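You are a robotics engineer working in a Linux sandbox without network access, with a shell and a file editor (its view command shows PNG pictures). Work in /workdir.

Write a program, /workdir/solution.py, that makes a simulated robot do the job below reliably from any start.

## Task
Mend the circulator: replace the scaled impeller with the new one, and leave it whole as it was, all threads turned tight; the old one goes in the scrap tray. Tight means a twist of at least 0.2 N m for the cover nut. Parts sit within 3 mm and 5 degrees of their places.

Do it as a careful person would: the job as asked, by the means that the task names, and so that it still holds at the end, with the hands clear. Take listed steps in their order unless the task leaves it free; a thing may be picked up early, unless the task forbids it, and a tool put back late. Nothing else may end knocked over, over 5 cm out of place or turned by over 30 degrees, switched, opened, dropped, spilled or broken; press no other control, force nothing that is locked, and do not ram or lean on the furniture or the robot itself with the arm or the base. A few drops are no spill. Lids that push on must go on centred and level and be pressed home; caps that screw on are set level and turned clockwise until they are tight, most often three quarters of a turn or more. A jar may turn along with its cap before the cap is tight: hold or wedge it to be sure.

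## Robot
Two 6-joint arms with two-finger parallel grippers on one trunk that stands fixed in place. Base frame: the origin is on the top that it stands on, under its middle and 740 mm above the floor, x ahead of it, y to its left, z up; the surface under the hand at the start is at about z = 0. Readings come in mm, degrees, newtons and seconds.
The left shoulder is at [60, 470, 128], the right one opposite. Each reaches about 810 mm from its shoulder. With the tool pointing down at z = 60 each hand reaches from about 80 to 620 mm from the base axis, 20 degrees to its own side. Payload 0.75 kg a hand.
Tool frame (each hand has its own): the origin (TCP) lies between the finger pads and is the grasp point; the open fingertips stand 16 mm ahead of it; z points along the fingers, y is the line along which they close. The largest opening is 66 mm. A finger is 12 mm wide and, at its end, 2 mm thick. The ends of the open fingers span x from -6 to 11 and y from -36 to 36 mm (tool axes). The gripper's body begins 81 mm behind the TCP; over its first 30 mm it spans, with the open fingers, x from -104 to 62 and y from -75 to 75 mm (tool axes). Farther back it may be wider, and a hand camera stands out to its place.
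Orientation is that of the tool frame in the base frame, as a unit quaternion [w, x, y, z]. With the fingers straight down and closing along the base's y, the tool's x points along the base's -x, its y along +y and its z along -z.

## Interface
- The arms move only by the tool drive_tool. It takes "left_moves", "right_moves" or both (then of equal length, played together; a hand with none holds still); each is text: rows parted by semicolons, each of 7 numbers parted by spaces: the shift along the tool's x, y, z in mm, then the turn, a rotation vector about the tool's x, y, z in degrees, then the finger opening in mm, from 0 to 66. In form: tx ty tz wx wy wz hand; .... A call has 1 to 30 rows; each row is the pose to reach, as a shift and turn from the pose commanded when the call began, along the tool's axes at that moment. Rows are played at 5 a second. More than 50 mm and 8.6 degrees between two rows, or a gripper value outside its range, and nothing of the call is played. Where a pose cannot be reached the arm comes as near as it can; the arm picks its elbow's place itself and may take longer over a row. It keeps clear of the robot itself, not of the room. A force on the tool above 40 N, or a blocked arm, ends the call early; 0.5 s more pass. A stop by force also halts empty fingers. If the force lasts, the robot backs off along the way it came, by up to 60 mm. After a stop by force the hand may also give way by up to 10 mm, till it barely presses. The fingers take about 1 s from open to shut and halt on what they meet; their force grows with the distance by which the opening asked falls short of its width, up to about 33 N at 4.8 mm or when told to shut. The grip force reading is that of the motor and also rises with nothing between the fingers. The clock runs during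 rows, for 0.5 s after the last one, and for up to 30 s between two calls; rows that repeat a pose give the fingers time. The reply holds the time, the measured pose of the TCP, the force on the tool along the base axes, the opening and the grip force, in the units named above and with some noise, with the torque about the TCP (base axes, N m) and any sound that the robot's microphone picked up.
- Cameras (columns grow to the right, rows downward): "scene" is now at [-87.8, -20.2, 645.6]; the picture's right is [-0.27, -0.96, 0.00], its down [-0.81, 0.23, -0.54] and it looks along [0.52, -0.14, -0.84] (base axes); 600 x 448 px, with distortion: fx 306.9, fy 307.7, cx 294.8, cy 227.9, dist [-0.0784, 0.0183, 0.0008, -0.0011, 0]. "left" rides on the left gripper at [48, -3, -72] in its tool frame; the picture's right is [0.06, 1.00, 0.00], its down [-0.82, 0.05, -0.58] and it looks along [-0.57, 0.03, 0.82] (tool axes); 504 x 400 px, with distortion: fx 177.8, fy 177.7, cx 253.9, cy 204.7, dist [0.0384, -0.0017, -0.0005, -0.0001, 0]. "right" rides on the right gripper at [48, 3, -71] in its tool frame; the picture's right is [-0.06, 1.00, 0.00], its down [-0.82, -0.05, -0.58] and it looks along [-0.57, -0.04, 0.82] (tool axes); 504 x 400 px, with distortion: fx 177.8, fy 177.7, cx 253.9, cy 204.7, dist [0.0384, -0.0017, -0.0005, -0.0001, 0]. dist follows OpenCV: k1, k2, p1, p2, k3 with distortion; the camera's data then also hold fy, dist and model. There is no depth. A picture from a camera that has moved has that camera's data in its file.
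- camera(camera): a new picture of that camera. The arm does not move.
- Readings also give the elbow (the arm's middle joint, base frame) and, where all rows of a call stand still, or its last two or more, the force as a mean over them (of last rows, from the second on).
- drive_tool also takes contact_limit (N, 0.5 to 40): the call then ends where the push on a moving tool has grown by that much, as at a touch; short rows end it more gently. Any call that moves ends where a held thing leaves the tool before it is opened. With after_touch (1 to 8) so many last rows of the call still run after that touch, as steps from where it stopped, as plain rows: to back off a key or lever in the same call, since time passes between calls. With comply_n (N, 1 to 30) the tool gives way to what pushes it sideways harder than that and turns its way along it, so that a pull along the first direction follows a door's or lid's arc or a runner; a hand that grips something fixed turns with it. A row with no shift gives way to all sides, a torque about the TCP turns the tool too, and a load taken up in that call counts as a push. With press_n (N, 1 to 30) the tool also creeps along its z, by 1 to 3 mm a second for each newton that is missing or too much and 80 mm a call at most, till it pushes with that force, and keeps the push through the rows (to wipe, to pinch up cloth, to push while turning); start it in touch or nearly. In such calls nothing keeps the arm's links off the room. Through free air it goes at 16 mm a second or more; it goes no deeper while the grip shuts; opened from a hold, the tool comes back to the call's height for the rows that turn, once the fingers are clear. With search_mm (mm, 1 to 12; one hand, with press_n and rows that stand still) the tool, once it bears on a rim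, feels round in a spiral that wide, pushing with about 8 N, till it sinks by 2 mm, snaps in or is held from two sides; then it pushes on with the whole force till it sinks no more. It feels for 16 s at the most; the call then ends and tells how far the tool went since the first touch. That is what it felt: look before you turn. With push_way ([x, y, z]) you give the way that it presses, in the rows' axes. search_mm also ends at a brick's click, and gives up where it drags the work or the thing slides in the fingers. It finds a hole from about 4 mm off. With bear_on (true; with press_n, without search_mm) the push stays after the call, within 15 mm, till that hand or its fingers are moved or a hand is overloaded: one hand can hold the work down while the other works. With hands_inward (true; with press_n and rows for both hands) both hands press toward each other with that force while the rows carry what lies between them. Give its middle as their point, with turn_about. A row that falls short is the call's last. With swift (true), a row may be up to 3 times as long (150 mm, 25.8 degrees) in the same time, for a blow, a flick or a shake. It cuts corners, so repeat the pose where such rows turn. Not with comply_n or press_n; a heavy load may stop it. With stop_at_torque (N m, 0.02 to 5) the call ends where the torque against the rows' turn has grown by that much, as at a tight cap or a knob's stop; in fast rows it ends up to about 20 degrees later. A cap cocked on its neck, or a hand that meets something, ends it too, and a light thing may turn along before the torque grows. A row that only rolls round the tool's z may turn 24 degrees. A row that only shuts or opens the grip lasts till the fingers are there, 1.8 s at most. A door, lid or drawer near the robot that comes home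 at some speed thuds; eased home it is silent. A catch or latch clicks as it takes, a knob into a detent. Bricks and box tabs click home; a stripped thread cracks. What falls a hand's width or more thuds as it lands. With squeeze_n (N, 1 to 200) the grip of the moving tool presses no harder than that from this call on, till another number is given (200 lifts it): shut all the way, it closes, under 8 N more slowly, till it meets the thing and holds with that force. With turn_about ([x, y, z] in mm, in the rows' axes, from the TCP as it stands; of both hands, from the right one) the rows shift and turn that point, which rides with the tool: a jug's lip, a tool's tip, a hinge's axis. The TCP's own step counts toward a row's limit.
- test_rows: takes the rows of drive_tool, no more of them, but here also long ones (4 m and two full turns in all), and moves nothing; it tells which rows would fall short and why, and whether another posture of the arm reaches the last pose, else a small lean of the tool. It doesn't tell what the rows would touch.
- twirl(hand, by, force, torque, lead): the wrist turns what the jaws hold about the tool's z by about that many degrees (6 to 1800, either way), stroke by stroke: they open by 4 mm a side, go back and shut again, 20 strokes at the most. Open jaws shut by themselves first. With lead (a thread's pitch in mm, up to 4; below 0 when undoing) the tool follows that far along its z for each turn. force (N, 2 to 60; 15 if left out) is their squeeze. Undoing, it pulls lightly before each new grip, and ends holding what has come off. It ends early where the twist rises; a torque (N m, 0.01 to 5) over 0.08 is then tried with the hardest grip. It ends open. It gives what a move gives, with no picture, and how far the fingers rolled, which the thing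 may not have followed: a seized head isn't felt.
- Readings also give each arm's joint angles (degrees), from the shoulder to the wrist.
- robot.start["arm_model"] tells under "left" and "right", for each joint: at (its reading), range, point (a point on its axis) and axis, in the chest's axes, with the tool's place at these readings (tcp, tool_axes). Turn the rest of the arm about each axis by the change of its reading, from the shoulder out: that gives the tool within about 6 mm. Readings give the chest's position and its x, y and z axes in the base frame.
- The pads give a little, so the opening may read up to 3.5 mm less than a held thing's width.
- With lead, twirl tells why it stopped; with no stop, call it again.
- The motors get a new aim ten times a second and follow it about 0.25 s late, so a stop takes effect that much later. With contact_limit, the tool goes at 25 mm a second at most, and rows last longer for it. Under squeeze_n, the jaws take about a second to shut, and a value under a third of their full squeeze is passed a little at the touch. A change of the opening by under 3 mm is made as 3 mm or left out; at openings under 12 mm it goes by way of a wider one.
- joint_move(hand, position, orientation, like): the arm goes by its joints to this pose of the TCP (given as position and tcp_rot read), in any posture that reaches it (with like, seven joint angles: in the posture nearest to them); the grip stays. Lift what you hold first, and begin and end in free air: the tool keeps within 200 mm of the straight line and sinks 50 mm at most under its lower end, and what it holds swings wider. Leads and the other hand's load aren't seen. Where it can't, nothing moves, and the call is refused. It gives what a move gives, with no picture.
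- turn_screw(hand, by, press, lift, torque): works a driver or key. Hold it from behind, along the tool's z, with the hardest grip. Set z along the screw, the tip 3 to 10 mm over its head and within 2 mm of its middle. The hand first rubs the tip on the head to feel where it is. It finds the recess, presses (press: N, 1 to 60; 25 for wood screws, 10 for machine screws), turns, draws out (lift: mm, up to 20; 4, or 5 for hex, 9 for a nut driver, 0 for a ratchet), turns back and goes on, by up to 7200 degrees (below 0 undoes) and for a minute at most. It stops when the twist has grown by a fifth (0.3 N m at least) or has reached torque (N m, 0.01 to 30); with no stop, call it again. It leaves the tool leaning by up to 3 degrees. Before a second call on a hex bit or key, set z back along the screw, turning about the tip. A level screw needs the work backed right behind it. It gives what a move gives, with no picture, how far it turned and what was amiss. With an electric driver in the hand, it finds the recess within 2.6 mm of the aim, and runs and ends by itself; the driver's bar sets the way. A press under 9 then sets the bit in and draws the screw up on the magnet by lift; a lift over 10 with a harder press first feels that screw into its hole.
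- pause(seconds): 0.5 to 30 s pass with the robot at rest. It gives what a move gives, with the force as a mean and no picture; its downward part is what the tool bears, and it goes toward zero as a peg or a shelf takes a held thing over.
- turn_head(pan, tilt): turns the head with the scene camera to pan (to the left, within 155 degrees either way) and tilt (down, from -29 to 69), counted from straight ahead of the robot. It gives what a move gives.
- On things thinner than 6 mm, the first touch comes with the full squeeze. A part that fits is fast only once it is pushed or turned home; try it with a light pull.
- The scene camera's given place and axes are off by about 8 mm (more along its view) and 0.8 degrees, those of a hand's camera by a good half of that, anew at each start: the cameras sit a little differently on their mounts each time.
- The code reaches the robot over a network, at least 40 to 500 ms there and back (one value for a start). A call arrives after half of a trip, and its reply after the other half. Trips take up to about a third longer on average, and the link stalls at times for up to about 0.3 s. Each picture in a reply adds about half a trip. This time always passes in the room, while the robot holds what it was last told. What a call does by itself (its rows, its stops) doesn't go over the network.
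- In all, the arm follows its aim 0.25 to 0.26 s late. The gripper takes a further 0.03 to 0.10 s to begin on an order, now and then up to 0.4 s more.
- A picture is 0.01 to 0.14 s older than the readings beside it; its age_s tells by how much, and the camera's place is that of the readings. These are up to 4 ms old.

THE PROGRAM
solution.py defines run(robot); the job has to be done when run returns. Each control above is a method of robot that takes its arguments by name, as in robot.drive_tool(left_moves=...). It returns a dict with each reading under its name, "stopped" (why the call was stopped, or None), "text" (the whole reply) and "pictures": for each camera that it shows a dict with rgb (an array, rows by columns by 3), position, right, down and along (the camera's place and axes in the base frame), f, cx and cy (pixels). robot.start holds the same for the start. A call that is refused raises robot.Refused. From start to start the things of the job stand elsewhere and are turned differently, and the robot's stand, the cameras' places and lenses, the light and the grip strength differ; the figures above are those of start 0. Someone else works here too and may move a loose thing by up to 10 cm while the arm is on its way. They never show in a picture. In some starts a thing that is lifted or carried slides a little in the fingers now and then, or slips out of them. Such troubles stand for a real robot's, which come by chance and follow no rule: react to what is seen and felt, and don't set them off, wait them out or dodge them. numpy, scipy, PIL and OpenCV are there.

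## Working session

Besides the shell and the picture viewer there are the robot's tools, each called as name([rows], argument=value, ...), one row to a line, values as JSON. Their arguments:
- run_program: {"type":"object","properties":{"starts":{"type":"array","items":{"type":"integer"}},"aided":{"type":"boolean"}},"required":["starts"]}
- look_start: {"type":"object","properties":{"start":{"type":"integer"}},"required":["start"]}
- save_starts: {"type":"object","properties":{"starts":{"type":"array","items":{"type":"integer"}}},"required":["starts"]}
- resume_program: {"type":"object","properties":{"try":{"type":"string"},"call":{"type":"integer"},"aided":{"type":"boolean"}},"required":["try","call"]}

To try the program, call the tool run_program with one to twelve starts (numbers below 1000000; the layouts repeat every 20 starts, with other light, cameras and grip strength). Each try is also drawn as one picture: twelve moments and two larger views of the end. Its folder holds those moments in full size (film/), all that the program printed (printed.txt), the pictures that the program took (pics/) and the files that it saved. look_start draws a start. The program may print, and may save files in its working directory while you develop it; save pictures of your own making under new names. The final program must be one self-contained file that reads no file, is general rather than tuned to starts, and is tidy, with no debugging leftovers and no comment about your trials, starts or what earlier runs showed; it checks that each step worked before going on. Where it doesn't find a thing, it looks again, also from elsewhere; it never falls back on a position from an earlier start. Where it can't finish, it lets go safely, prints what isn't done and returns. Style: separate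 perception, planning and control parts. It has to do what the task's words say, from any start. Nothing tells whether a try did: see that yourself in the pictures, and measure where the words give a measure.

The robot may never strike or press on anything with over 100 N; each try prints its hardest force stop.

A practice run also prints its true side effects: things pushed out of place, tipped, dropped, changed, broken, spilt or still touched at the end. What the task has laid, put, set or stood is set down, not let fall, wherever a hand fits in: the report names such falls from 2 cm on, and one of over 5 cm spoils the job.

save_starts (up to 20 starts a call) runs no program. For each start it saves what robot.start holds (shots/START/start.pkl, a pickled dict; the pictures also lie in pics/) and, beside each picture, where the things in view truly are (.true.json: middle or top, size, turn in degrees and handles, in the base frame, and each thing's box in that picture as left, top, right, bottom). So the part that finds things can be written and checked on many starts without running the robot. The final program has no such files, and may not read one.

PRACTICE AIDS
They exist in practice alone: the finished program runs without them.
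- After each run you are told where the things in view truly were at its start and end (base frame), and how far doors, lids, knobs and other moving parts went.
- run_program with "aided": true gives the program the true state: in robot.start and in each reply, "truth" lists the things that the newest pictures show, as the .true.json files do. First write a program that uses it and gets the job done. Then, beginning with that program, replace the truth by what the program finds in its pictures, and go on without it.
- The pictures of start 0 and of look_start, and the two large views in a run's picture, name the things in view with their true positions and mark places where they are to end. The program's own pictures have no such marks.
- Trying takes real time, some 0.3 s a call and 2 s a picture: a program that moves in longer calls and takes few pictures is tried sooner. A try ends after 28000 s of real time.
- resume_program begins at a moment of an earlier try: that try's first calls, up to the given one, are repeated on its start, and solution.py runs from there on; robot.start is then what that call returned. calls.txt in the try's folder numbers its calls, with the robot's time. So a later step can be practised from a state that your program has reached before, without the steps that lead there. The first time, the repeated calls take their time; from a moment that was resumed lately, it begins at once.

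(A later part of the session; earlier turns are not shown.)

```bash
            found.append(columns(PUMP_COLUMNS[:, :2], PUMP_COLUMNS[:, 2], self.pump))
        if self.tray is not None:
            found.append(columns(TRAY_COLUMNS[:, :2], TRAY_RIM, self.tray))
        for part in self.parts:
            if part is not but and part.place is not None and part.where != "hand" and (pump or part.where != "pump"):
                found.append(part.columns())
        return np.vstack(found)

    def free_spot(self, part, reaches, near):
        """A bare place for a part, within all these reaches and as near to a point as can be."""
        kind, obstacles = part.kind, self.obstacles(but=part)
        boxes = hand_boxes(kind.opening, kind)
        order = np.argsort(np.linalg.norm(self.spots - near[:2], axis=1))
        for margin in (32, 22, 12):
            for xy in self.spots[order][self.room[order] > kind.radius + margin]:
                if self.tray is not None and self.over_tray(xy, -kind.radius):
                    continue
                if all(reach.has(xy, kind.grip + 3 * margin) and reach.distance(xy) > 230
                       and any(clearance(obstacles, xy, kind.grip, yaw, boxes) > margin for yaw in reach.yaws(xy, 30))
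                       for reach in reaches):
                    return xy
        raise Trouble(f"no free place for the {part.name}")

    def over_tray(self, xy, inset):
        return bool((np.abs((xy[:2] - self.tray[:2, 3]) @ self.tray[:2, :2]) < TRAY_HALF - inset).all())


EOF
python3 - <<'EOF'
s=open('/workdir/dev/p4_plan.py').read()
s=s.replace('''np.max([floor, np.roll(floor, 1).clip(None, np.r_[-99, floor[:-1]]),
                                np.r_[floor[1:], -99], way[:, 2]], 0)''','''np.max([floor, np.r_[-99, floor[:-1]], np.r_[floor[1:], -99], way[:, 2]], 0)''')
s=s.replace('''class Reach:''','''class Trouble(Exception):
    """A step that did not work."""


class Reach:''',1)
open('/workdir/dev/p4_plan.py','w').write(s)
EOF
mv p4_ctl.py old_ctl.py
cat > p5_ctl.py <<'EOF'
# ======================================================================================
# Control: the link to the robot and the moves of one hand. "True" poses are the readings
# corrected by what the hand's camera last saw of the pump.
# ======================================================================================

class Dropped(Trouble):
    """What the hand held has left the fingers."""


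class Link:
    """The robot's calls, with the newest readings kept."""

    def __init__(self, robot):
        self.robot, self.readings = robot, robot.start

    def call(self, name, **arguments):
        try:
            reply = getattr(self.robot, name)(**arguments)
        except self.robot.Refused as refusal:
            raise Trouble(f"the robot refused a call: {refusal}") from refusal
        if "left_position" in reply:
            self.readings = reply
        return reply

    def picture(self, camera):
        return View(self.call("camera", camera=camera)["pictures"][camera])


class Chain:
    """An arm's six turning joints, from the robot's own model."""

    def __init__(self, start, side):
        model = start["arm_model"][side]
        chest = pose(start["chest position"], np.array(start["chest axes"]).T)
        self.live = [i for i, (low, high) in enumerate(model["range"]) if high > low]
        self.zero = np.array(model["at"])[self.live]
        self.points = apply(chest, np.array(model["point"])[self.live])
        axes = np.array(model["axis"])[self.live] @ chest[:3, :3].T
        self.axes = axes / np.linalg.norm(axes, axis=1, keepdims=True)
        self.tcp = apply(chest, model["tcp"])

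    def jacobian(self, angles):
        """The tool's shift and turn for a degree of each joint."""
        M, points, axes = np.eye(4), [], []
        for point, axis, angle in zip(self.points, self.axes, angles - self.zero):
            points.append(apply(M, point))
            axes.append(M[:3, :3] @ axis)
            M = M @ turned(np.eye(4), axis * angle, point)
        return np.vstack([np.radians(np.cross(axes, apply(M, self.tcp) - points)).T, np.array(axes).T])


def difference(a, b):
    """The shift and turn that take pose b to pose a."""
    return np.r_[a[:3, 3] - b[:3, 3], rot_vector(a[:3, :3] @ b[:3, :3].T)]


def rows_through(poses, pace, turn_pace=8.0):
    """Evenly paced poses along a chain of poses, without its first."""
    steps = [difference(b, a) for a, b in zip(poses, poses[1:])]
    ends = np.cumsum([max(norm(step[:3]) / pace, norm(step[3:]) / turn_pace, 1e-6) for step in steps])
    rows = []
    for at in np.linspace(0, ends[-1], int(np.ceil(ends[-1])) + 1)[1:]:
        i = min(np.searchsorted(ends, at), len(steps) - 1)
        step = steps[i] * np.interp(at, [ends[i - 1] if i else 0, ends[i]], [0, 1])
        rows.append(pose(poses[i][:3, 3] + step[:3], rot(step[3:]) @ poses[i][:3, :3]))
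    return rows


class Hand:
    # How far, in degrees, a joint's aim may change either way before friction lets it follow.
    DEAD_BAND = np.array([0.25, 0.7, 0.4, 0.2, 0.15, 0.3])

    def __init__(self, link, side):
        self.link, self.side = link, side
        self.chain = Chain(link.robot.start, side)
        self.reach = Reach(self.chain.points[1])
        self.command, self.opening = self.read, min(self.width, 66.0)
        self.band = np.array([-self.DEAD_BAND, self.DEAD_BAND])
        self.shift, self.twist, self.placed = np.zeros(3), np.eye(3), False
        self.mount = inverse(View(link.robot.start["pictures"][side]).pose) @ self.read
        self.load, self.hold = None, None

    def reading(self, name):
        return self.link.readings[f"{self.side}_{name}"]

    @property
    def read(self):
        w, x, y, z = self.reading("tcp_rot")
        return pose(self.reading("position"), Rotation.from_quat([x, y, z, w]).as_matrix())

    @property
    def true(self):
        read = self.read
        return pose(read[:3, 3] + self.shift, self.twist @ read[:3, :3])

    @property
    def yaw(self):
        return self.reach.unwrapped(self.true[:2, 3], yaw_of(self.true))

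    @property
    def camera(self):
        return self.true @ inverse(self.mount)

    @property
    def width(self):
        return self.reading("width")

    @property
    def angles(self):
        return np.array(self.reading("joint angles"))[self.chain.live]

    @property
    def lead(self):
        """How far each joint's aim lies ahead of its reading."""
        return np.linalg.solve(self.chain.jacobian(self.angles), difference(self.command, self.read))

    def learn(self, true):
        read = self.read
        self.shift, self.twist, self.placed = true[:3, 3] - read[:3, 3], true[:3, :3] @ read[:3, :3].T, True

    def view(self):
        view = self.link.picture(self.side)
        hide_fingers(view, self.mount, self.width)
        return view

    def play(self, poses, **options):
        """Drives through poses as the robot reads them, and tells why that stopped early, if it did."""
        for first in range(0, len(poses), 30):
            steps = [inverse(self.command) @ T for T in poses[first:first + 30]]
            rows = [" ".join(f"{v:.2f}" for v in (*T[:3, 3], *rot_vector(T[:3, :3]), self.opening)) for T in steps]
            stopped = self.link.call("drive_tool", **{f"{self.side}_moves": "; ".join(rows)}, **options)["stopped"]
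            self.command = self.read if stopped else self.command @ steps[-1]
            if self.load and self.width < self.load.kind.width - 4:
                raise Dropped(f"the {self.load.name} slipped out of the fingers")
            if stopped:
                return stopped

    def grip(self, opening):
        self.opening = opening
        self.play([self.command])

    def roll(self, angle, pace=23.5, **options):
        """Turns the hand about its own axis; a positive angle is clockwise from above."""
        count = int(np.ceil(abs(angle) / pace))
        poses = [self.command @ upright((0, 0, 0), angle * i / count) for i in range(1, count + 1)]
        return self.play(poses + poses[-1:], **options)

    def go(self, path, pace=30.0):
        """Moves freely through true poses; it ends some millimetres off the last."""
        aims = [pose(T[:3, 3] - self.shift, self.twist.T @ T[:3, :3]) for T in path]
        rows = [self.command] + rows_through([self.command] + aims, pace)
        stopped = self.play(rows[1:] + rows[-1:])
        if stopped:
            raise Trouble(f"the {self.side} arm was stopped: {stopped}")
        last_move = np.linalg.solve(self.chain.jacobian(self.angles), difference(rows[-1], rows[-2]))
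        middle = self.lead - np.clip(last_move / 0.5, -1, 1) * self.DEAD_BAND
        self.band = np.array([middle - self.DEAD_BAND, middle + self.DEAD_BAND])

    def steer(self, true):
        """One short step to a pose; each joint that has to move is led across its dead band."""
        J, before, dead = self.chain.jacobian(self.angles), self.read, self.DEAD_BAND
        wanted = np.linalg.solve(J, difference(true, self.true))
        low, high = self.band
        idle = np.clip(self.lead, 0.8 * low + 0.2 * high, 0.2 * low + 0.8 * high)
        step = J @ np.where(np.abs(wanted) < 0.06, idle, wanted + np.where(wanted > 0, high, low))
        aim = pose(before[:3, 3] + step[:3], rot(step[3:]) @ before[:3, :3])
        stopped = self.play(rows_through([self.command, aim], 10) + [aim])
        if stopped:
            raise Trouble(f"the {self.side} arm was stopped: {stopped}")
        moved, lead = np.linalg.solve(J, difference(self.read, before)), self.lead
        high = np.where((moved > 0.12) & (wanted > 0), lead, np.maximum(high, lead))
        low = np.where((moved < -0.12) & (wanted < 0), lead, np.minimum(low, lead))
        low = np.where(wanted > 0, np.clip(low, high - 3 * dead, high - dead), low)
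        high = np.where(wanted < 0, np.clip(high, low + dead, low + 3 * dead), high)
        self.band = np.array([low, high])

    def settle(self, true, within=0.7, steps=6):
        for _ in range(steps):
            off = difference(true, self.true)
            if norm(off[:2]) < within and abs(off[2]) < 2 * within and np.abs(off[3:]).max() < within:
                break
            self.steer(true)

    def slide(self, true, step=4.0, push=6.0):
        """Straight up or down to a pose in short steps; False where something holds the tool back."""
        way = np.sign(true[2, 3] - self.true[2, 3])
        friction, band = 4.0, self.band
        for _ in range(40):
            before = self.true[2, 3]
            left = way * (true[2, 3] - before)
            if left < 1:
                return True
            self.steer(shifted(true, -way * UP * max(left - step, 0)))
            against = -way * self.reading("wrist_force")[2]
            if way * (self.true[2, 3] - before) > 0.6 * min(left, step):
                friction, band = max(against, 2.0), self.band
            elif against > friction + push:
                break
        self.band = band
        self.steer(self.true)
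        return False


EOF
cat > p6_job.py <<'EOF'
# ======================================================================================
# The job: looking, taking and putting parts, and the order of the steps.
# ======================================================================================

LOOK_HEIGHT = 200.0
TABLE_MIDDLE, TABLE_HALF = (300, 0), (350, 540)
HEAD_POSES = [(0, 62), (-25, 60), (25, 60), (0, 48), (0, 69)]
TIGHT = 0.3


class Job:
    def __init__(self, robot):
        self.link, self.bench = Link(robot), Bench()
        self.hands = [Hand(self.link, side) for side in ("left", "right")]
        self.busy = None
        self.scene_shift = np.zeros(3)

    # ---- moving about -------------------------------------------------------------------

    def boxes(self, hand):
        return hand_boxes(hand.width, hand.load.kind) if hand.load else hand_boxes(hand.opening)

    def travel(self, hand, xy, z, yaw=None, but=None):
        """Takes a hand to a place over whatever is in the way, after sending the other one home."""
        if self.busy not in (None, hand):
            self.go_home(self.busy)
        self.busy = hand
        obstacles, boxes = self.bench.obstacles(but), self.boxes(hand)
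        yaw = best_yaw(obstacles, hand.reach, xy, z, boxes) if yaw is None else yaw
        route = plan_route(obstacles, hand.reach, np.r_[hand.true[:3, 3], hand.yaw], np.r_[xy[:2], z, yaw], boxes)
        hand.go([pointing_down(p[:3], p[3]) for p in route[1:]], 20 if hand.load else 30)

    def home(self, hand):
        return hand.reach.shoulder[:2] * (1, 0.94) + (190, 0)

    def go_home(self, hand):
        self.busy = None
        self.travel(hand, self.home(hand), 330, 0)
        self.busy = None

    def hover_over(self, hand, xy, z=LOOK_HEIGHT):
        """Puts the hand's camera where it sees well round a place."""
        self.travel(hand, hand.reach.nearest(xy[:2] + (20, 0), z), z)

    # ---- looking ------------------------------------------------------------------------

    def prepare(self):
        """Finds where each camera sits on its hand, and clears the head's view."""
        for hand in self.hands:
            given, fits = hand.mount, [find_mount(View(self.link.robot.start["pictures"][hand.side]), hand.width, hand.mount)]
            here = hand.true[:3, 3]
            hand.go([pointing_down((*here[:2], 340), hand.yaw), pointing_down((*self.home(hand), 340), 0)])
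            hand.grip(66)
            fits.append(find_mount(self.link.picture(hand.side), hand.width, given))
            best = max(fits, key=lambda fit: fit.score)
            if best.score < 0.5:
                raise Trouble(f"the {hand.side} camera does not show its fingers")
            hand.mount = best.T

    def scene_plan(self, view=None):
        view = view or self.link.picture("scene")
        return Plan(view, shifted(view.pose, self.scene_shift), TABLE_MIDDLE, TABLE_HALF)

    def survey(self):
        """Finds the pump and maps the table; a hand's look at the pump corrects the head's picture."""
        for pan, tilt in HEAD_POSES:
            self.link.call("turn_head", pan=pan, tilt=tilt)
            plan = self.scene_plan()
            pump = find_pump(plan)
            if pump is not None:
                break
        else:
            raise Trouble("the circulator was not found")
        self.bench.set_pump(pump)
        self.note_loose(plan, 1000)
        self.bench.map_table(plan)
        hand = min(self.hands, key=lambda hand: hand.reach.distance(pump[:2, 3]))
        self.visit_pump(hand)
        self.scene_shift = -hand.shift * (1, 1, 0)
        hand.learn(shifted(hand.true, self.scene_shift))
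        self.bench.set_pump(shifted(pump, self.scene_shift))
        plan = self.scene_plan(plan.view)
        self.note_loose(plan, 1000)
        self.bench.map_table(plan)

    def spot(self, plan, part, radius, least):
        """A part, or the tray if the part is None, in a plan and within a radius of its last place."""
        bench = self.bench
        signs, yaws = (part.kind.signs, part.kind.yaws) if part else (TRAY_SIGNS, TRAY_YAWS)
        last = part.place if part else bench.tray
        taken = [(bench.pump[:2, 3], 45)] + [(other.place[:2, 3], 25) for other in bench.parts if part and
                                             other is not part and other.where == "table" and other.place is not None]
        for score, T in plan.spot(signs, yaws, taken, count=3):
            if score > least and (last is None or norm(T[:2, 3] - last[:2, 3]) < radius):
                return T

    def note_loose(self, plan, radius):
        """Updates the places of the loose things that the plan shows clearly."""
        tray = self.spot(plan, None, radius, 0.85)
        self.bench.tray = self.bench.tray if tray is None else tray
        for part in self.bench.parts:
            if part.where == "table":
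                place = self.spot(plan, part, radius, 0.85)
                part.place = part.place if place is None else place

    def search(self, part):
        """Looks for a part, or for the tray, from the head in its several poses and then from the hands."""
        if self.busy and not self.busy.load:
            self.go_home(self.busy)
        for least in (0.85, 0.7):
            for pan, tilt in HEAD_POSES:
                self.link.call("turn_head", pan=pan, tilt=tilt)
                place = self.spot(self.scene_plan(), part, 1000, least)
                if place is not None:
                    self.link.call("turn_head", pan=HEAD_POSES[0][0], tilt=HEAD_POSES[0][1])
                    return place
        raise Trouble(f"the {part.name if part else 'scrap tray'} was not found")

    def visit_pump(self, hand):
        """Learns where a hand truly is from a look at the pump, trying several viewpoints."""
        for offset in ((0, 0), (-25, 30), (-25, -30), (25, 0)):
            self.hover_over(hand, self.bench.pump[:2, 3] + offset - (20, 0))
            if self.sight_pump(hand):
                return
        raise Trouble(f"the {hand.side} camera does not make out the pump")

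    def sight_load(self, hand, view):
        """Measures how the load sits in the fingers."""
        fit = fit_held(view, hand.load.kind, hand.mount @ hand.hold)
        if fit.score > 0.45:
            hand.hold = inverse(hand.mount) @ fit.T
        return fit.score > 0.45

    def sight_pump(self, hand, view=None):
        view, back = view or hand.view(), inverse(hand.camera)
        others = [(part.kind.model, back @ part.place) for part in self.bench.parts if part.where == "pump"]
        if hand.load:
            self.sight_load(hand, view)
            others.append((hand.load.kind.model, hand.mount @ hand.hold))
        for wide in (False, True)[not hand.placed:]:
            fit = fit_pump(view, back @ self.bench.pump, others, wide)
            if fit.score > 0.62 and fit.count > 120:
                hand.learn(self.bench.pump @ inverse(fit.T) @ hand.mount)
                return True
        return False

    def sight_part(self, hand, part, view=None, radius=12):
        """Measures a part that should stand near its last place."""
        view = view or hand.view()
        fit = fit_standing(view, part.kind, inverse(hand.camera) @ part.place, radius)
        if fit.score > 0.45:
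            part.place = hand.camera @ fit.T
        return fit.score > 0.45

    def close_plan(self, hand, xy):
        view = hand.view()
        if hand.load:
            self.sight_load(hand, view)
            hide_part(view, hand.load.kind, hand.mount @ hand.hold)
        return Plan(view, hand.camera, xy[:2], (210, 210))

    # ---- taking -------------------------------------------------------------------------

    def close_on(self, hand, part):
        hand.grip(0)
        if abs(hand.width - part.kind.width) > 3.5:
            hand.grip(part.kind.opening)
            raise Trouble(f"the fingers did not close on the {part.name}")

    def take_up(self, hand, part, place):
        """Notes that the shut fingers now carry a part that stood at a place."""
        hold = inverse(hand.true) @ place
        hand.load, hand.hold, part.where = part, shifted(hold, (0, -hold[1, 3], 0)), "hand"

    def reach_into_pump(self, hand, part, yaw):
        """Brings the open fingers round a part that sits in the pump."""
        kind = part.kind
        hand.grip(kind.opening)
        grasp = pointing_down(part.place[:3, 3] + UP * kind.grip, yaw)
        above = shifted(grasp, UP * (kind.height - kind.grip + 30))
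        self.travel(hand, above[:2, 3], above[2, 3], yaw)
        if not self.sight_pump(hand):
            self.visit_pump(hand)
            self.travel(hand, above[:2, 3], above[2, 3], yaw)
        hand.settle(above, 1.5)
        if not hand.slide(grasp, 8):
            raise Trouble(f"the fingers met something over the {part.name}")
        hand.settle(grasp, 1.0, 3)
        return grasp

    def lift_out(self, hand, part):
        """Draws the held part straight off its shaft or studs."""
        clear = part.kind.pin + 5 - (hand.true @ hand.hold)[2, 3]
        if not hand.slide(shifted(hand.true, UP * clear), 6, 10):
            self.let_go(hand, "pump")
            raise Trouble(f"the {part.name} does not come off")

    def take_from_pump(self, hand, part):
        obstacles, xy = self.bench.obstacles(pump=False), part.place[:2, 3]
        yaw = best_yaw(obstacles, hand.reach, xy, part.kind.seat + part.kind.grip, hand_boxes(part.kind.opening))
        self.reach_into_pump(hand, part, yaw)
        self.close_on(hand, part)
        self.take_up(hand, part, part.place)
        self.lift_out(hand, part)

    def sweep_for(self, hand, nut):
        return free_sweep(self.bench.obstacles(pump=False), hand.reach, nut.seat(self.bench.pump)[:2, 3],
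                          NUT.seat + NUT.grip, hand_boxes(NUT.opening))

    def unscrew(self, hand, nut):
        """Turns a nut anticlockwise, stroke by stroke, until a light pull lifts it."""
        low, high = self.sweep_for(hand, nut)
        self.reach_into_pump(hand, nut, low)
        for _ in range(int(2 * THREAD_LENGTH / THREAD_PITCH * 360 / (high - low))):
            self.close_on(hand, nut)
            hand.roll(low - high)
            rise = min(nut.place[2, 3] + THREAD_PITCH * (high - low) / 360, NUT.seat + THREAD_LENGTH) - nut.place[2, 3]
            nut.place = shifted(nut.place, UP * rise)
            if nut.place[2, 3] > NUT.seat + THREAD_LENGTH - 0.2:
                hold = inverse(hand.true) @ upright(nut.place[:3, 3], hand.yaw)
                if hand.slide(shifted(hand.true, UP * 6), 4):
                    self.take_up(hand, nut, hand.true @ hold)
                    return self.lift_out(hand, nut)
            hand.grip(NUT.opening)
            hand.roll(high - low)
            hand.settle(pointing_down(nut.place[:3, 3] + UP * NUT.grip, low), 1.5, 3)
        raise Trouble("a cover nut does not come off")

    def take_from_table(self, hand, part):
        """Finds the part afresh on the way down; False where it now lies beyond this hand's reach."""
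        kind = part.kind
        hand.grip(kind.opening)
        self.hover_over(hand, part.place[:2, 3])
        place = self.spot(self.close_plan(hand, part.place[:2, 3]), part, 140, 0.7)
        if place is None:
            part.place = None
            raise Trouble(f"the {part.name} is not where it was")
        part.place = place
        if not hand.reach.has(place[:2, 3], kind.grip + 20):
            return False
        yaw = best_yaw(self.bench.obstacles(but=part), hand.reach, place[:2, 3], kind.grip, self.boxes(hand))
        self.travel(hand, place[:2, 3], kind.height + 37, yaw)
        if not self.sight_part(hand, part, radius=20):
            raise Trouble(f"the {part.name} is not seen standing under the fingers")
        grasp = pointing_down(part.place[:3, 3] + UP * kind.grip, yaw)
        hand.settle(shifted(grasp, UP * (hand.true[2, 3] - grasp[2, 3])), 2.0, 3)
        if not hand.slide(grasp, 8):
            raise Trouble(f"the fingers met something over the {part.name}")
        hand.settle(grasp, 1.0, 3)
        self.close_on(hand, part)
        self.take_up(hand, part, part.place)
        hand.slide(shifted(hand.true, UP * 14), 8, 10)
        return True

    # ---- putting ------------------------------------------------------------------------

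    def let_go(self, hand, where):
        part, hand.load = hand.load, None
        part.where, part.place = where, hand.true @ hand.hold
        hand.grip(part.kind.opening)

    def draw_back(self, hand, part):
        hand.slide(shifted(hand.true, UP * (part.place[2, 3] + part.kind.height + 30 - hand.true[2, 3])), 10, 10)

    def carrying(self, hand, position, yaw):
        """The hand's pose, at about this heading, that holds its load upright at a position."""
        return upright(position, yaw + yaw_of(pose(rotation=FINGERS_DOWN) @ hand.hold)) @ inverse(hand.hold)

    def set_down(self, hand, xy, z, where):
        """Lowers the load until the surface at about z bears it, and lets go."""
        part = hand.load
        yaw = best_yaw(self.bench.obstacles(), hand.reach, xy, z + part.kind.grip, hand_boxes(part.kind.opening, part.kind))
        self.travel(hand, xy, z + part.kind.grip + 24, yaw)
        self.sight_load(hand, hand.view())
        hand.slide(self.carrying(hand, (*xy, z - 14), yaw))
        if (hand.true @ hand.hold)[2, 3] > z + 9:
            hand.slide(shifted(hand.true, UP * 20), 8)
            raise Trouble(f"something lies where the {part.name} was to be set down")
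        self.let_go(hand, where)
        self.draw_back(hand, part)
        if not self.sight_part(hand, part):
            raise Trouble(f"the {part.name} is not seen standing where it was set down")

    def park(self, hand, hands, near):
        self.set_down(hand, self.bench.free_spot(hand.load, [h.reach for h in hands], near), 0, "table")

    def scrap(self, hand):
        """Sets the load down in the tray; False where the tray now lies beyond this hand's reach."""
        bench = self.bench
        for z in (150, 110):
            self.hover_over(hand, bench.tray[:2, 3] + (30, 0), z)
            tray = self.spot(self.close_plan(hand, bench.tray[:2, 3]), None, 140, 0.75)
            bench.tray = self.search(None) if tray is None else tray
            if not hand.reach.has(bench.tray[:2, 3], 60):
                return False
        self.set_down(hand, bench.tray[:2, 3], TRAY_FLOOR, "tray")
        return True

    def insert(self, hand):
        """Lowers the load over its shaft or studs, feeling round where it catches on a tip."""
        part, bench = hand.load, self.bench
        kind, seat = part.kind, part.seat(bench.pump)
        yaws = hand.reach.yaws(seat[:2, 3])
        if kind is COVER:
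            askew = yaw_of(seat) - yaw_of(pose(rotation=FINGERS_DOWN) @ hand.hold)
            yaws = [yaw for yaw in askew + 180 * np.arange(-3, 4) if yaws[0] - 5 < yaw < yaws[-1] + 5]
        yaw = best_yaw(bench.obstacles(pump=False), hand.reach, seat[:2, 3], kind.seat + kind.grip, self.boxes(hand), yaws)
        rests = kind.seat + (THREAD_LENGTH if kind is NUT else 0)

        def aim(offset, z):
            position = (*(seat[:2, 3] + offset), z)
            if kind is COVER:
                heading = yaw_of(hand.true @ hand.hold)
                return upright(position, heading + wrap(yaw_of(seat) - heading, 180)) @ inverse(hand.hold)
            return self.carrying(hand, position, yaw)

        self.travel(hand, seat[:2, 3], kind.pin + kind.grip + 18, yaw)
        for offset in ((0, 0), (0, 0), (1.3, 0), (-1.3, 0), (0, 1.3), (0, -1.3), (1.8, 1.8), (-1.8, -1.8), (1.8, -1.8), (-1.8, 1.8)):
            for z in (kind.pin + 10, kind.pin + 4):
                if not self.sight_pump(hand):
                    raise Trouble("the pump is not seen under the hand")
                hand.settle(aim(offset, z), 1.5 if z > kind.pin + 5 else 0.5)
            hand.slide(aim(offset, rests - 8), 3.5)
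            if (hand.true @ hand.hold)[2, 3] < rests + 3:
                return
            hand.slide(aim(offset, kind.pin + 8), 6, 10)
        raise Trouble(f"the {part.name} does not go on")

    def check_seated(self, hand, part):
        """Measures from above that a part sits in its place."""
        view, seat = hand.view(), part.seat(self.bench.pump)
        part.place = upright(seat[:3, 3], yaw_of(seat))
        seen = self.sight_pump(hand, view) and self.sight_part(hand, part, view)
        off = difference(part.place, seat)
        if not seen or norm(off[:2]) > 2.5 or abs(off[2]) > 3 or norm(off[3:5]) > 4:
            raise Trouble(f"the {part.name} does not sit in its place")
        part.place = seat

    def screw_on(self, hand, nut):
        """Turns a nut that rests on its stud clockwise, stroke by stroke, until it is tight."""
        low, high = self.sweep_for(hand, nut)
        seat, turned = nut.seat(self.bench.pump), 0.0
        for _ in range(int(2 * THREAD_LENGTH / THREAD_PITCH * 360 / (high - low))):
            hand.roll(hand.yaw - high)
            height = max(THREAD_LENGTH - THREAD_PITCH * turned / 360, 0)
            hand.settle(pointing_down(seat[:3, 3] + UP * (height + NUT.grip), high), 1.2, 3)
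            self.close_on(hand, nut)
            stopped = hand.roll(high - low, stop_at_torque=TIGHT)
            turned += high - hand.yaw
            print('stroke',turned,stopped,hand.reading('moment'),hand.true[:3,3]) #DBG
            if stopped:
                for a in (1,1,1,2,3,5,20,60): #DBG
                    if hand.yaw-a>low-10: #DBG
                        hand.roll(a); print('more',a,hand.yaw,hand.reading('moment'),extra_text(self.link.readings),[x['yaw'] for x in truth(self.link.readings,'cover nut')]) #DBG
                hand.roll(-0.5)
                hand.grip(NUT.opening)
                nut.place = seat
                return
            hand.grip(NUT.opening)
        raise Trouble("a cover nut does not get tight")

    def fit(self, hand):
        part = hand.load
        self.insert(hand)
        self.let_go(hand, "pump")
        if part.kind is NUT:
            self.screw_on(hand, part)
        self.draw_back(hand, part)
        self.check_seated(hand, part)

    # ---- the steps ----------------------------------------------------------------------

    def able(self, xy, z):
        """The hands that reach a place, the nearer one first."""
        hands = sorted(self.hands, key=lambda hand: hand.reach.distance(xy))
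        return [hand for hand in hands if hand.reach.has(xy, z)] or hands[:1]

    def stage(self, part, goal):
        """Takes a part to its goal, or hands it on by way of the table where no arm reaches both."""
        bench, kind = self.bench, part.kind
        if part.where == "table" and part.place is None:
            part.place = self.search(part)
        if goal == "tray" and bench.tray is None:
            bench.tray = self.search(None)
        seat = part.seat(bench.pump)[:2, 3]
        target = bench.tray[:2, 3] if goal == "tray" else seat
        putters = self.able(target, 60 if goal == "tray" else kind.pin + kind.grip + 18)
        if part.where != "hand":
            takers = self.able(part.place[:2, 3], kind.pin + kind.grip + 10 if part.where == "pump" else kind.grip + 35)
            hand = next((hand for hand in putters if hand in takers), takers[0])
            if not hand.placed:
                self.visit_pump(hand)
            if part.where != "pump":
                if not self.take_from_table(hand, part):
                    return
            elif kind is NUT:
                self.unscrew(hand, part)
            else:
                self.take_from_pump(hand, part)
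        hand = self.busy
        if goal == "table" or hand not in putters:
            self.note_loose(self.scene_plan(), 130)
            self.park(hand, [hand, putters[0]], hand.true[:2, 3] if goal == "table" else (hand.true[:2, 3] + target) / 2)
        elif goal == "tray":
            self.scrap(hand)
        else:
            self.fit(hand)

    def bring(self, part, goal):
        for _ in range(4):
            self.stage(part, goal)
            if part.where == goal:
                return
        raise Trouble(f"the {part.name} did not get to the {goal}")

    def mend(self):
        bench = self.bench
        self.prepare()
        self.survey()
        nuts = sorted(bench.nuts, key=lambda nut: self.able(nut.place[:2, 3], 160)[0] is not self.busy)
        for part, goal in [(nuts[0], "table"), (nuts[1], "table"), (bench.cover, "table"), (bench.old, "tray"),
                           (bench.new, "pump"), (bench.cover, "pump"), (nuts[0], "pump"), (nuts[1], "pump")]:
            self.bring(part, goal)
        self.go_home(self.busy)


def run(robot):
    try:
        Job(robot).mend()
    except Trouble as trouble:
        print(f"Not done: {trouble}.")
EOF
cat > dbg.py <<'EOF'


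import pickle, traceback, functools
np.set_printoptions(precision=2, suppress=True, linewidth=200)
LOG=[]; OUT=[]; JOB=[]
_call=Link.call
def _logged(self,name,**k):
    r=_call(self,name,**k)
    if not LOG: LOG.append(('start',{},self.robot.start))
    LOG.append((name,k,r))
    odd=[l for l in extra_text(r) if not l.startswith(('right joints','left joints','stops so far','pictures','picture','camera'))] if name!='camera' else []
    if odd: print('  !',len(LOG)-1,r.get('time'),odd)
    return r
Link.call=_logged
def truth(r,name):
    t=r.get('truth') or []
    t=t['things'] if isinstance(t,dict) else t
    return [x for x in t if x['name']==name and 'centre' in x]
def extra_text(r):
    return [l for l in r['text'].split('\n') if l.strip() and not l.startswith(('left_','right_','chest','head','time'))]
DEPTH=[0]
def short(a):
    if isinstance(a,Hand): return a.side
    if isinstance(a,Part): return a.name+('' if a.place is None else str(a.place[:3,3].round(0)))
    if isinstance(a,np.ndarray): return str(a[:3,3].round(1))+f'@{yaw_of(a):.0f}' if a.shape==(4,4) else str(a.round(0))
    if isinstance(a,(View,Plan)): return '.'
    if isinstance(a,float): return f'{a:.1f}'
    if isinstance(a,(list,tuple)): return '('+','.join(map(short,a))+')'
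    return str(a)
def trace(cls,name,enter=False):
    f=getattr(cls,name)
    @functools.wraps(f)
    def g(self,*a,**k):
        head=' '*DEPTH[0]+f'{name} '+' '.join(map(short,a))
        if enter: print(f'[{len(LOG)} t{self.link.readings["time"]:.0f}]',head)
        DEPTH[0]+=1
        try: r=f(self,*a,**k)
        except Trouble as e:
            if not getattr(e,'told',0): print('  TROUBLE',len(LOG),head,e); e.told=1
            raise
        finally: DEPTH[0]-=1
        if not enter:
            h=self if isinstance(self,Hand) else next((x for x in a if isinstance(x,Hand)),None)
            print(f'   {len(LOG)-1}',head,'->',short(r),'' if h is None else f'at {h.true[:3,3].round(1)} {h.yaw:.0f} w{h.width} F{h.reading("wrist_force")}')
        return r
    setattr(cls,name,g)
for n in 'stage survey search unscrew take_from_pump take_from_table set_down scrap insert screw_on check_seated recover'.split():
    if hasattr(Job,n): trace(Job,n,True)
for n in 'travel spot sweep_for'.split(): trace(Job,n)
trace(Hand,'slide')
_view=Hand.view
def _v(self):
    v=_view(self); j=JOB[0]
    OUT.append((traceback.extract_stack()[-2].name,len(LOG)-1,self.side,self.true,self.mount,self.width,dict(pump=j.bench.pump,tray=j.bench.tray,parts=[(p.name,p.where,p.place) for p in j.bench.parts],hold=self.hold if self.load else None))); return v
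Hand.view=_v
_init=Job.__init__
def _i(self,robot): JOB.append(self); _init(self,robot)
Job.__init__=_i
def tracefit(name):
    f=globals()[name]
    def g(view,*a,**k):
        r=f(view,*a,**k); prior=next(x for x in a if isinstance(x,np.ndarray))
        d=inverse(prior)@r.T
        s=f'      {name} {len(LOG)-1} {r.score:.2f} n{r.count} d{d[:3,3].round(1)} {rot_vector(d[:3,:3]).round(1)}'
        if name=='fit_pump': s=f'      {name} {len(LOG)-1} {r.score:.2f} n{r.count} d{(apply(d,UP*120)-UP*120).round(1)} {rot_vector(d[:3,:3]).round(1)}'
        if name=='fit_held': h=inverse(JOB[0].busy.mount)@r.T; s+=f' hold {h[:3,3].round(1)} {rot_vector(FINGERS_DOWN@h[:3,:3]).round(1)}'
        print(s); return r
    globals()[name]=g
for n in 'fit_pump fit_standing fit_held find_mount'.split(): tracefit(n)
_run=run
def run(robot):
    try: _run(robot)
    finally:
        pickle.dump(LOG,open('log.pkl','wb')); pickle.dump(OUT,open('extra.pkl','wb'))
EOF
cat > mk.sh <<'EOF'
cd /workdir; cat dev/p[0-9]_*.py dev/dbg.py $( [ -n "$1" ] && echo dev/$1.py ) > solution.py; python3 -m py_compile solution.py
EOF
sed -i 's/for tag,i,side,true,mount,width in X:/for tag,i,side,true,mount,width,*more in X:/; s/truth=r.get(.truth.)))$/truth=r.get("truth"),**(more[0] if more else {})))/' util.py
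sh mk.sh
cat > c3.py <<'EOF'
from util import *
load('p0_geom','p1_view','p2_models','p3_find','p4_plan')
# bare pump fit on logged pictures
for run,W in (('008_start0',upright((270,100,0))),('008_start10',upright((220,-100,0)))):
    S=snaps(run); sg=1 if run[-2]=='t' else -1; nuts=[sg,-sg]; cover=True; last=None
    for s in S:
        if s['tag']=='nut held' and last=='pump': nuts.pop(0)
        if s['tag']=='cover held': cover=False
        last=s['tag']
        cam=s['true']@inverse(s['mount'])
        if norm(s['true'][:2,3]-W[:2,3])>70 or 'free' in s['tag']: continue
        v=View(s['pic']); hide_fingers(v,s['mount'],s['width']); back=inverse(cam)
        oth=[(NUT.model,back@W@pose((0,n*56,114))) for n in nuts]+([(COVER.model,back@W@pose((0,0,106)))] if cover else [])
        if s['tag'] in('pump','open','nut held','cover held'): oth.append((OLD_IMPELLER.model,back@W@pose((0,0,92))))
        txt=''
        if 'held' in s['tag']:
            k={'nut':NUT,'cov':COVER,'old':OLD_IMPELLER}[s['tag'][:3]]
            t0=time.time(); f=fit_held(v,k,s['mount']@pose((0,0,k.grip),FINGERS_DOWN)); oth.append((k.model,f.T)); h=inverse(s['mount'])@f.T
            txt=f'held {f.score:.2f} {h[:3,3]} {rot_vector(FINGERS_DOWN@h[:3,:3])} {time.time()-t0:.1f}s'
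        t0=time.time(); f=fit_pump(v,back@W,oth,s is S[0]); t=W@inverse(f.T)@s['mount']
        print(s['tag'],round(f.score,2),f.count,t[:3,3]-s['true'][:3,3],rot_vector(t[:3,:3]@s['true'][:3,:3].T),f'{time.time()-t0:.1f}s',txt)
EOF
python3 c3.py
```

```text
pump 0.88 442 [-0.59 -5.92  1.21] [-1.02 -2.11  3.09] 2.2s 
pump 0.86 354 [ 0.31  0.55 -0.35] [ 0.23  0.15 -0.23] 0.1s 
pump 0.85 292 [-0.71 -0.55 -0.27] [ 0.78 -0.52  0.28] 0.1s 
nut held 0.92 262 [-0.34 -0.05  0.06] [-0.28 -0.17  0.44] 0.1s held 0.81 [ 1.16 -0.02 20.94] [-0.23  3.78 -0.  ] 0.1s
nut held 0.85 277 [ 0.16 -0.34  0.14] [-0.23 -0.13  0.24] 0.1s held 0.81 [ 1.09  0.04 20.99] [0.15 3.62 0.  ] 0.1s
nut held 0.86 431 [0.04 0.2  0.49] [-0.26  0.1   0.35] 0.1s held 0.77 [ 1.6  -0.02 20.28] [-0.3   4.09  0.  ] 0.1s
pump 0.86 367 [-0.72 -1.28  0.32] [-0.83  0.47  0.52] 0.1s 
pump 0.84 255 [-0.68  0.4   0.45] [ 0.1  -0.46 -0.38] 0.1s 
nut held 0.92 212 [-0.74 -0.31  0.77] [-0.39 -0.38 -0.63] 0.1s held 0.81 [ 0.01 -0.18 20.46] [-0.89  2.2  -0.  ] 0.1s
nut held 0.87 220 [-0.82 -0.2   0.44] [-0.41 -0.53 -0.59] 0.1s held 0.71 [-0.7  -0.   21.03] [-0.    0.22  0.  ] 0.2s
nut held 0.84 473 [ 0.06 -0.35  0.08] [-0.33  0.21  0.03] 0.1s held 0.93 [ 0.67 -0.1  19.89] [-0.46  4.5  -0.  ] 0.1s
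pump 0.88 549 [0.56 0.35 0.22] [-0.06  0.04  0.03] 0.1s 
pump 0.87 479 [ 0.09  0.04 -0.54] [-0.04  0.17 -0.21] 0.1s 
pump 0.89 374 [-0.03  0.07 -0.03] [-0.02  0.26 -0.07] 0.1s 
cover held 0.9 398 [0.23 0.   0.3 ] [ 0.11  0.06 -0.01] 0.1s held 0.68 [-0.36  0.1  28.64] [0.03 0.02 0.15] 0.2s
cover held 0.84 400 [0.19 0.12 0.19] [0.06 0.15 0.06] 0.1s held 0.70 [-0.05  0.11 28.46] [0.06 0.17 0.13] 0.2s
cover held 0.83 414 [ 0.5  -0.02  0.3 ] [0.09 0.07 0.12] 0.1s held 0.75 [-0.11  0.12 28.48] [0.02 0.06 0.17] 0.2s
cover held 0.84 438 [0.58 0.05 0.32] [0.06 0.07 0.12] 0.1s held 0.76 [-0.15  0.11 28.4 ] [ 0.05 -0.07  0.19] 0.2s
cover held 0.9 497 [0.71 0.04 0.44] [-0.04 -0.04  0.23] 0.1s held 0.81 [-0.1   0.1  28.43] [ 0.07 -0.07  0.24] 0.2s
open 0.93 593 [0.42 0.01 0.46] [-0.06 -0.05  0.27] 0.1s 
open 0.92 538 [ 0.42  0.1  -0.49] [ 0.05  0.17 -0.05] 0.1s 
open 0.9 436 [-0.    0.31  0.05] [-0.1  -0.16 -0.16] 0.1s 
open 0.92 452 [-0.12 -0.17 -0.2 ] [0.06 0.28 0.19] 0.0s 
open 0.9 488 [ 0.18 -0.2  -0.01] [-0.06  0.19 -0.14] 0.1s 
open 0.9 406 [-0.02  0.25 -0.08] [ 0.05  0.21 -0.19] 0.1s 
old held 0.91 394 [ 0.08 -0.02 -0.07] [0.   0.18 0.04] 0.1s held 0.78 [ 0.36 -0.12 29.09] [-0.2   0.23  0.  ] 0.1s
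old held 0.91 435 [ 0.28 -0.2   0.19] [-0.09  0.1   0.16] 0.1s held 0.75 [-0.13  0.02 29.2 ] [-0.03 -0.18 -0.  ] 0.1s
old held 0.89 431 [ 0.26 -0.11  0.26] [-0.13  0.07  0.12] 0.1s held 0.70 [-0.1   0.07 29.66] [ 0.    0.22 -0.  ] 0.1s
old held 0.89 426 [ 0.35 -0.15  0.19] [-0.02  0.12  0.26] 0.1s held 0.75 [-0.03  0.08 29.62] [0.03 0.28 0.  ] 0.1s
old held 0.92 439 [ 0.38 -0.18  0.15] [-0.02 -0.03  0.43] 0.1s held 0.76 [-0.05  0.06 29.65] [-0.02  0.31 -0.  ] 0.1s
empty 0.92 621 [ 0.72 -0.16  0.23] [-0.09  0.    0.48] 0.1s 
empty 0.93 565 [ 0.24  0.05 -0.03] [ 0.02  0.22 -0.14] 0.1s 
empty 0.9 493 [-0.06  0.27 -0.2 ] [-0.1  -0.15 -0.22] 0.1s 
empty 0.91 529 [-0.03 -0.14 -0.16] [0.21 0.34 0.24] 0.1s 
empty 0.93 462 [ 0.35 -0.05 -0.19] [ 0.1   0.09 -0.17] 0.1s 
empty 0.91 409 [0.   0.14 0.13] [-0.22  0.07 -0.13] 0.1s 
empty 0.93 494 [-0.42 -0.04 -0.12] [-0.27 -0.17 -0.01] 0.1s 
pump 0.91 462 [1.05 0.68 0.79] [ 0.65 -0.68  2.97] 1.9s 
pump 0.87 336 [-0.22 -0.33 -0.32] [-0.14  0.17  0.17] 0.1s 
pump 0.88 257 [-0.75  0.29  0.32] [-0.56 -0.51 -0.27] 0.1s 
nut held 0.86 232 [-0.67  0.8   0.78] [-0.34  0.12 -0.26] 0.1s held 0.87 [ 3.21 -0.11 21.54] [-0.42  6.31 -0.  ] 0.1s
nut held 0.87 244 [-0.64  0.84  0.8 ] [-0.29  0.23 -0.21] 0.1s held 0.87 [ 3.05 -0.04 21.75] [-0.4   5.99 -0.  ] 0.1s
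nut held 0.91 396 [0.39 0.32 0.5 ] [ 0.32  0.16 -0.06] 0.1s held 0.82 [ 2.41  0.01 22.2 ] [-0.36  2.63  0.  ] 0.1s
pump 0.86 362 [0.06 1.17 1.14] [ 0.3   0.17 -0.17] 0.1s 
pump 0.87 313 [-0.96 -0.    0.75] [ 0.03 -0.27  0.46] 0.1s 
nut held 0.91 266 [-0.12  0.28 -0.18] [0.06 0.17 0.21] 0.1s held 0.89 [ 2.96  0.09 19.84] [0.16 5.98 0.  ] 0.1s
nut held 0.85 305 [-0.24 -0.22  0.01] [0.2  0.15 0.22] 0.1s held 0.88 [ 2.87  0.07 19.95] [0.1  5.97 0.  ] 0.1s
nut held 0.84 393 [0.96 0.16 0.06] [ 0.23  0.3  -0.22] 0.1s held 0.82 [ 2.24 -0.05 20.28] [-0.68  2.38 -0.  ] 0.1s
pump 0.9 537 [ 1.09 -0.28 -0.17] [ 0.16  0.13 -0.05] 0.1s 
pump 0.87 463 [-0.01  0.05 -0.02] [0.09 0.29 0.04] 0.1s 
pump 0.87 333 [ 0.16 -0.22 -0.32] [0.02 0.16 0.04] 0.1s 
cover held 0.86 332 [-0.34 -0.1   0.24] [ 0.01  0.11 -0.04] 0.1s held 0.78 [-0.3   0.05 28.65] [ 0.14  0.08 -0.09] 0.2s
cover held 0.84 366 [-0.26 -0.06  0.41] [-0.02  0.06 -0.19] 0.1s held 0.75 [-0.31  0.07 28.67] [ 0.15 -0.06 -0.06] 0.2s
cover held 0.82 387 [0.31 0.06 0.34] [ 0.08  0.03 -0.07] 0.1s held 0.77 [-0.33  0.05 28.68] [ 0.15 -0.08 -0.08] 0.2s
cover held 0.82 408 [ 0.14 -0.02  0.56] [ 0.05 -0.04 -0.21] 0.1s held 0.79 [-0.21  0.07 28.65] [ 0.11  0.11 -0.09] 0.2s
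cover held 0.86 454 [ 0.27 -0.06  0.47] [ 0.06  0.1  -0.14] 0.1s held 0.77 [-0.24  0.07 28.67] [0.14 0.12 0.01] 0.2s
open 0.93 561 [ 0.18 -0.1   0.51] [-0.03  0.04 -0.14] 0.1s 
open 0.94 537 [ 0.17  0.09 -1.17] [-0.17  0.1  -0.01] 0.1s 
open 0.93 456 [-0.02 -0.02  1.  ] [0.28 0.21 0.16] 0.1s 
open 0.93 425 [ 0.01 -0.42 -0.18] [-0.08 -0.14  0.11] 0.1s 
open 0.9 442 [ 0.07  0.38 -0.15] [ 0.13  0.18 -0.04] 0.1s 
open 0.9 379 [-0.24 -0.   -0.12] [0.08 0.14 0.13] 0.1s 
old held 0.88 355 [0.12 0.01 0.03] [-0.03  0.1  -0.03] 0.1s held 0.87 [-0.36 -0.16 30.02] [-0.27 -0.39  0.  ] 0.1s
old held 0.89 370 [ 0.6  -0.07  0.21] [ 0.04  0.12 -0.04] 0.1s held 0.80 [-0.21 -0.17 30.25] [-0.2   0.05  0.  ] 0.1s
old held 0.9 403 [ 0.76 -0.04  0.28] [-0.04  0.15 -0.03] 0.1s held 0.82 [-0.08 -0.08 30.05] [-0.12  0.08  0.  ] 0.1s
old held 0.88 400 [ 0.8  -0.22  1.71] [-0.07  0.16 -0.04] 0.1s held 0.79 [-0.05 -0.03 30.  ] [-0.1   0.13  0.  ] 0.1s
old held 0.89 405 [ 0.75 -0.39  0.52] [ 0.02  0.   -0.09] 0.1s held 0.74 [-0.06 -0.05 30.08] [-0.12  0.23  0.  ] 0.1s
empty 0.91 590 [0.77 0.01 0.49] [-0.04  0.02 -0.08] 0.1s 
empty 0.95 563 [-0.06 -0.13 -0.43] [0.04 0.14 0.01] 0.1s 
empty 0.94 523 [ 0.28 -0.07  0.21] [0.05 0.3  0.16] 0.1s 
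empty 0.93 506 [-0.24 -0.27 -0.36] [-0.11 -0.2   0.  ] 0.1s 
empty 0.92 414 [ 0.35 -0.09 -0.25] [0.17 0.01 0.04] 0.1s 
empty 0.92 369 [-0.12  0.02 -0.09] [ 0.05  0.17 -0.03] 0.1s 
empty 0.92 448 [-0.17  0.49  0.23] [-0.67  0.09  0.03] 0.1s 
```

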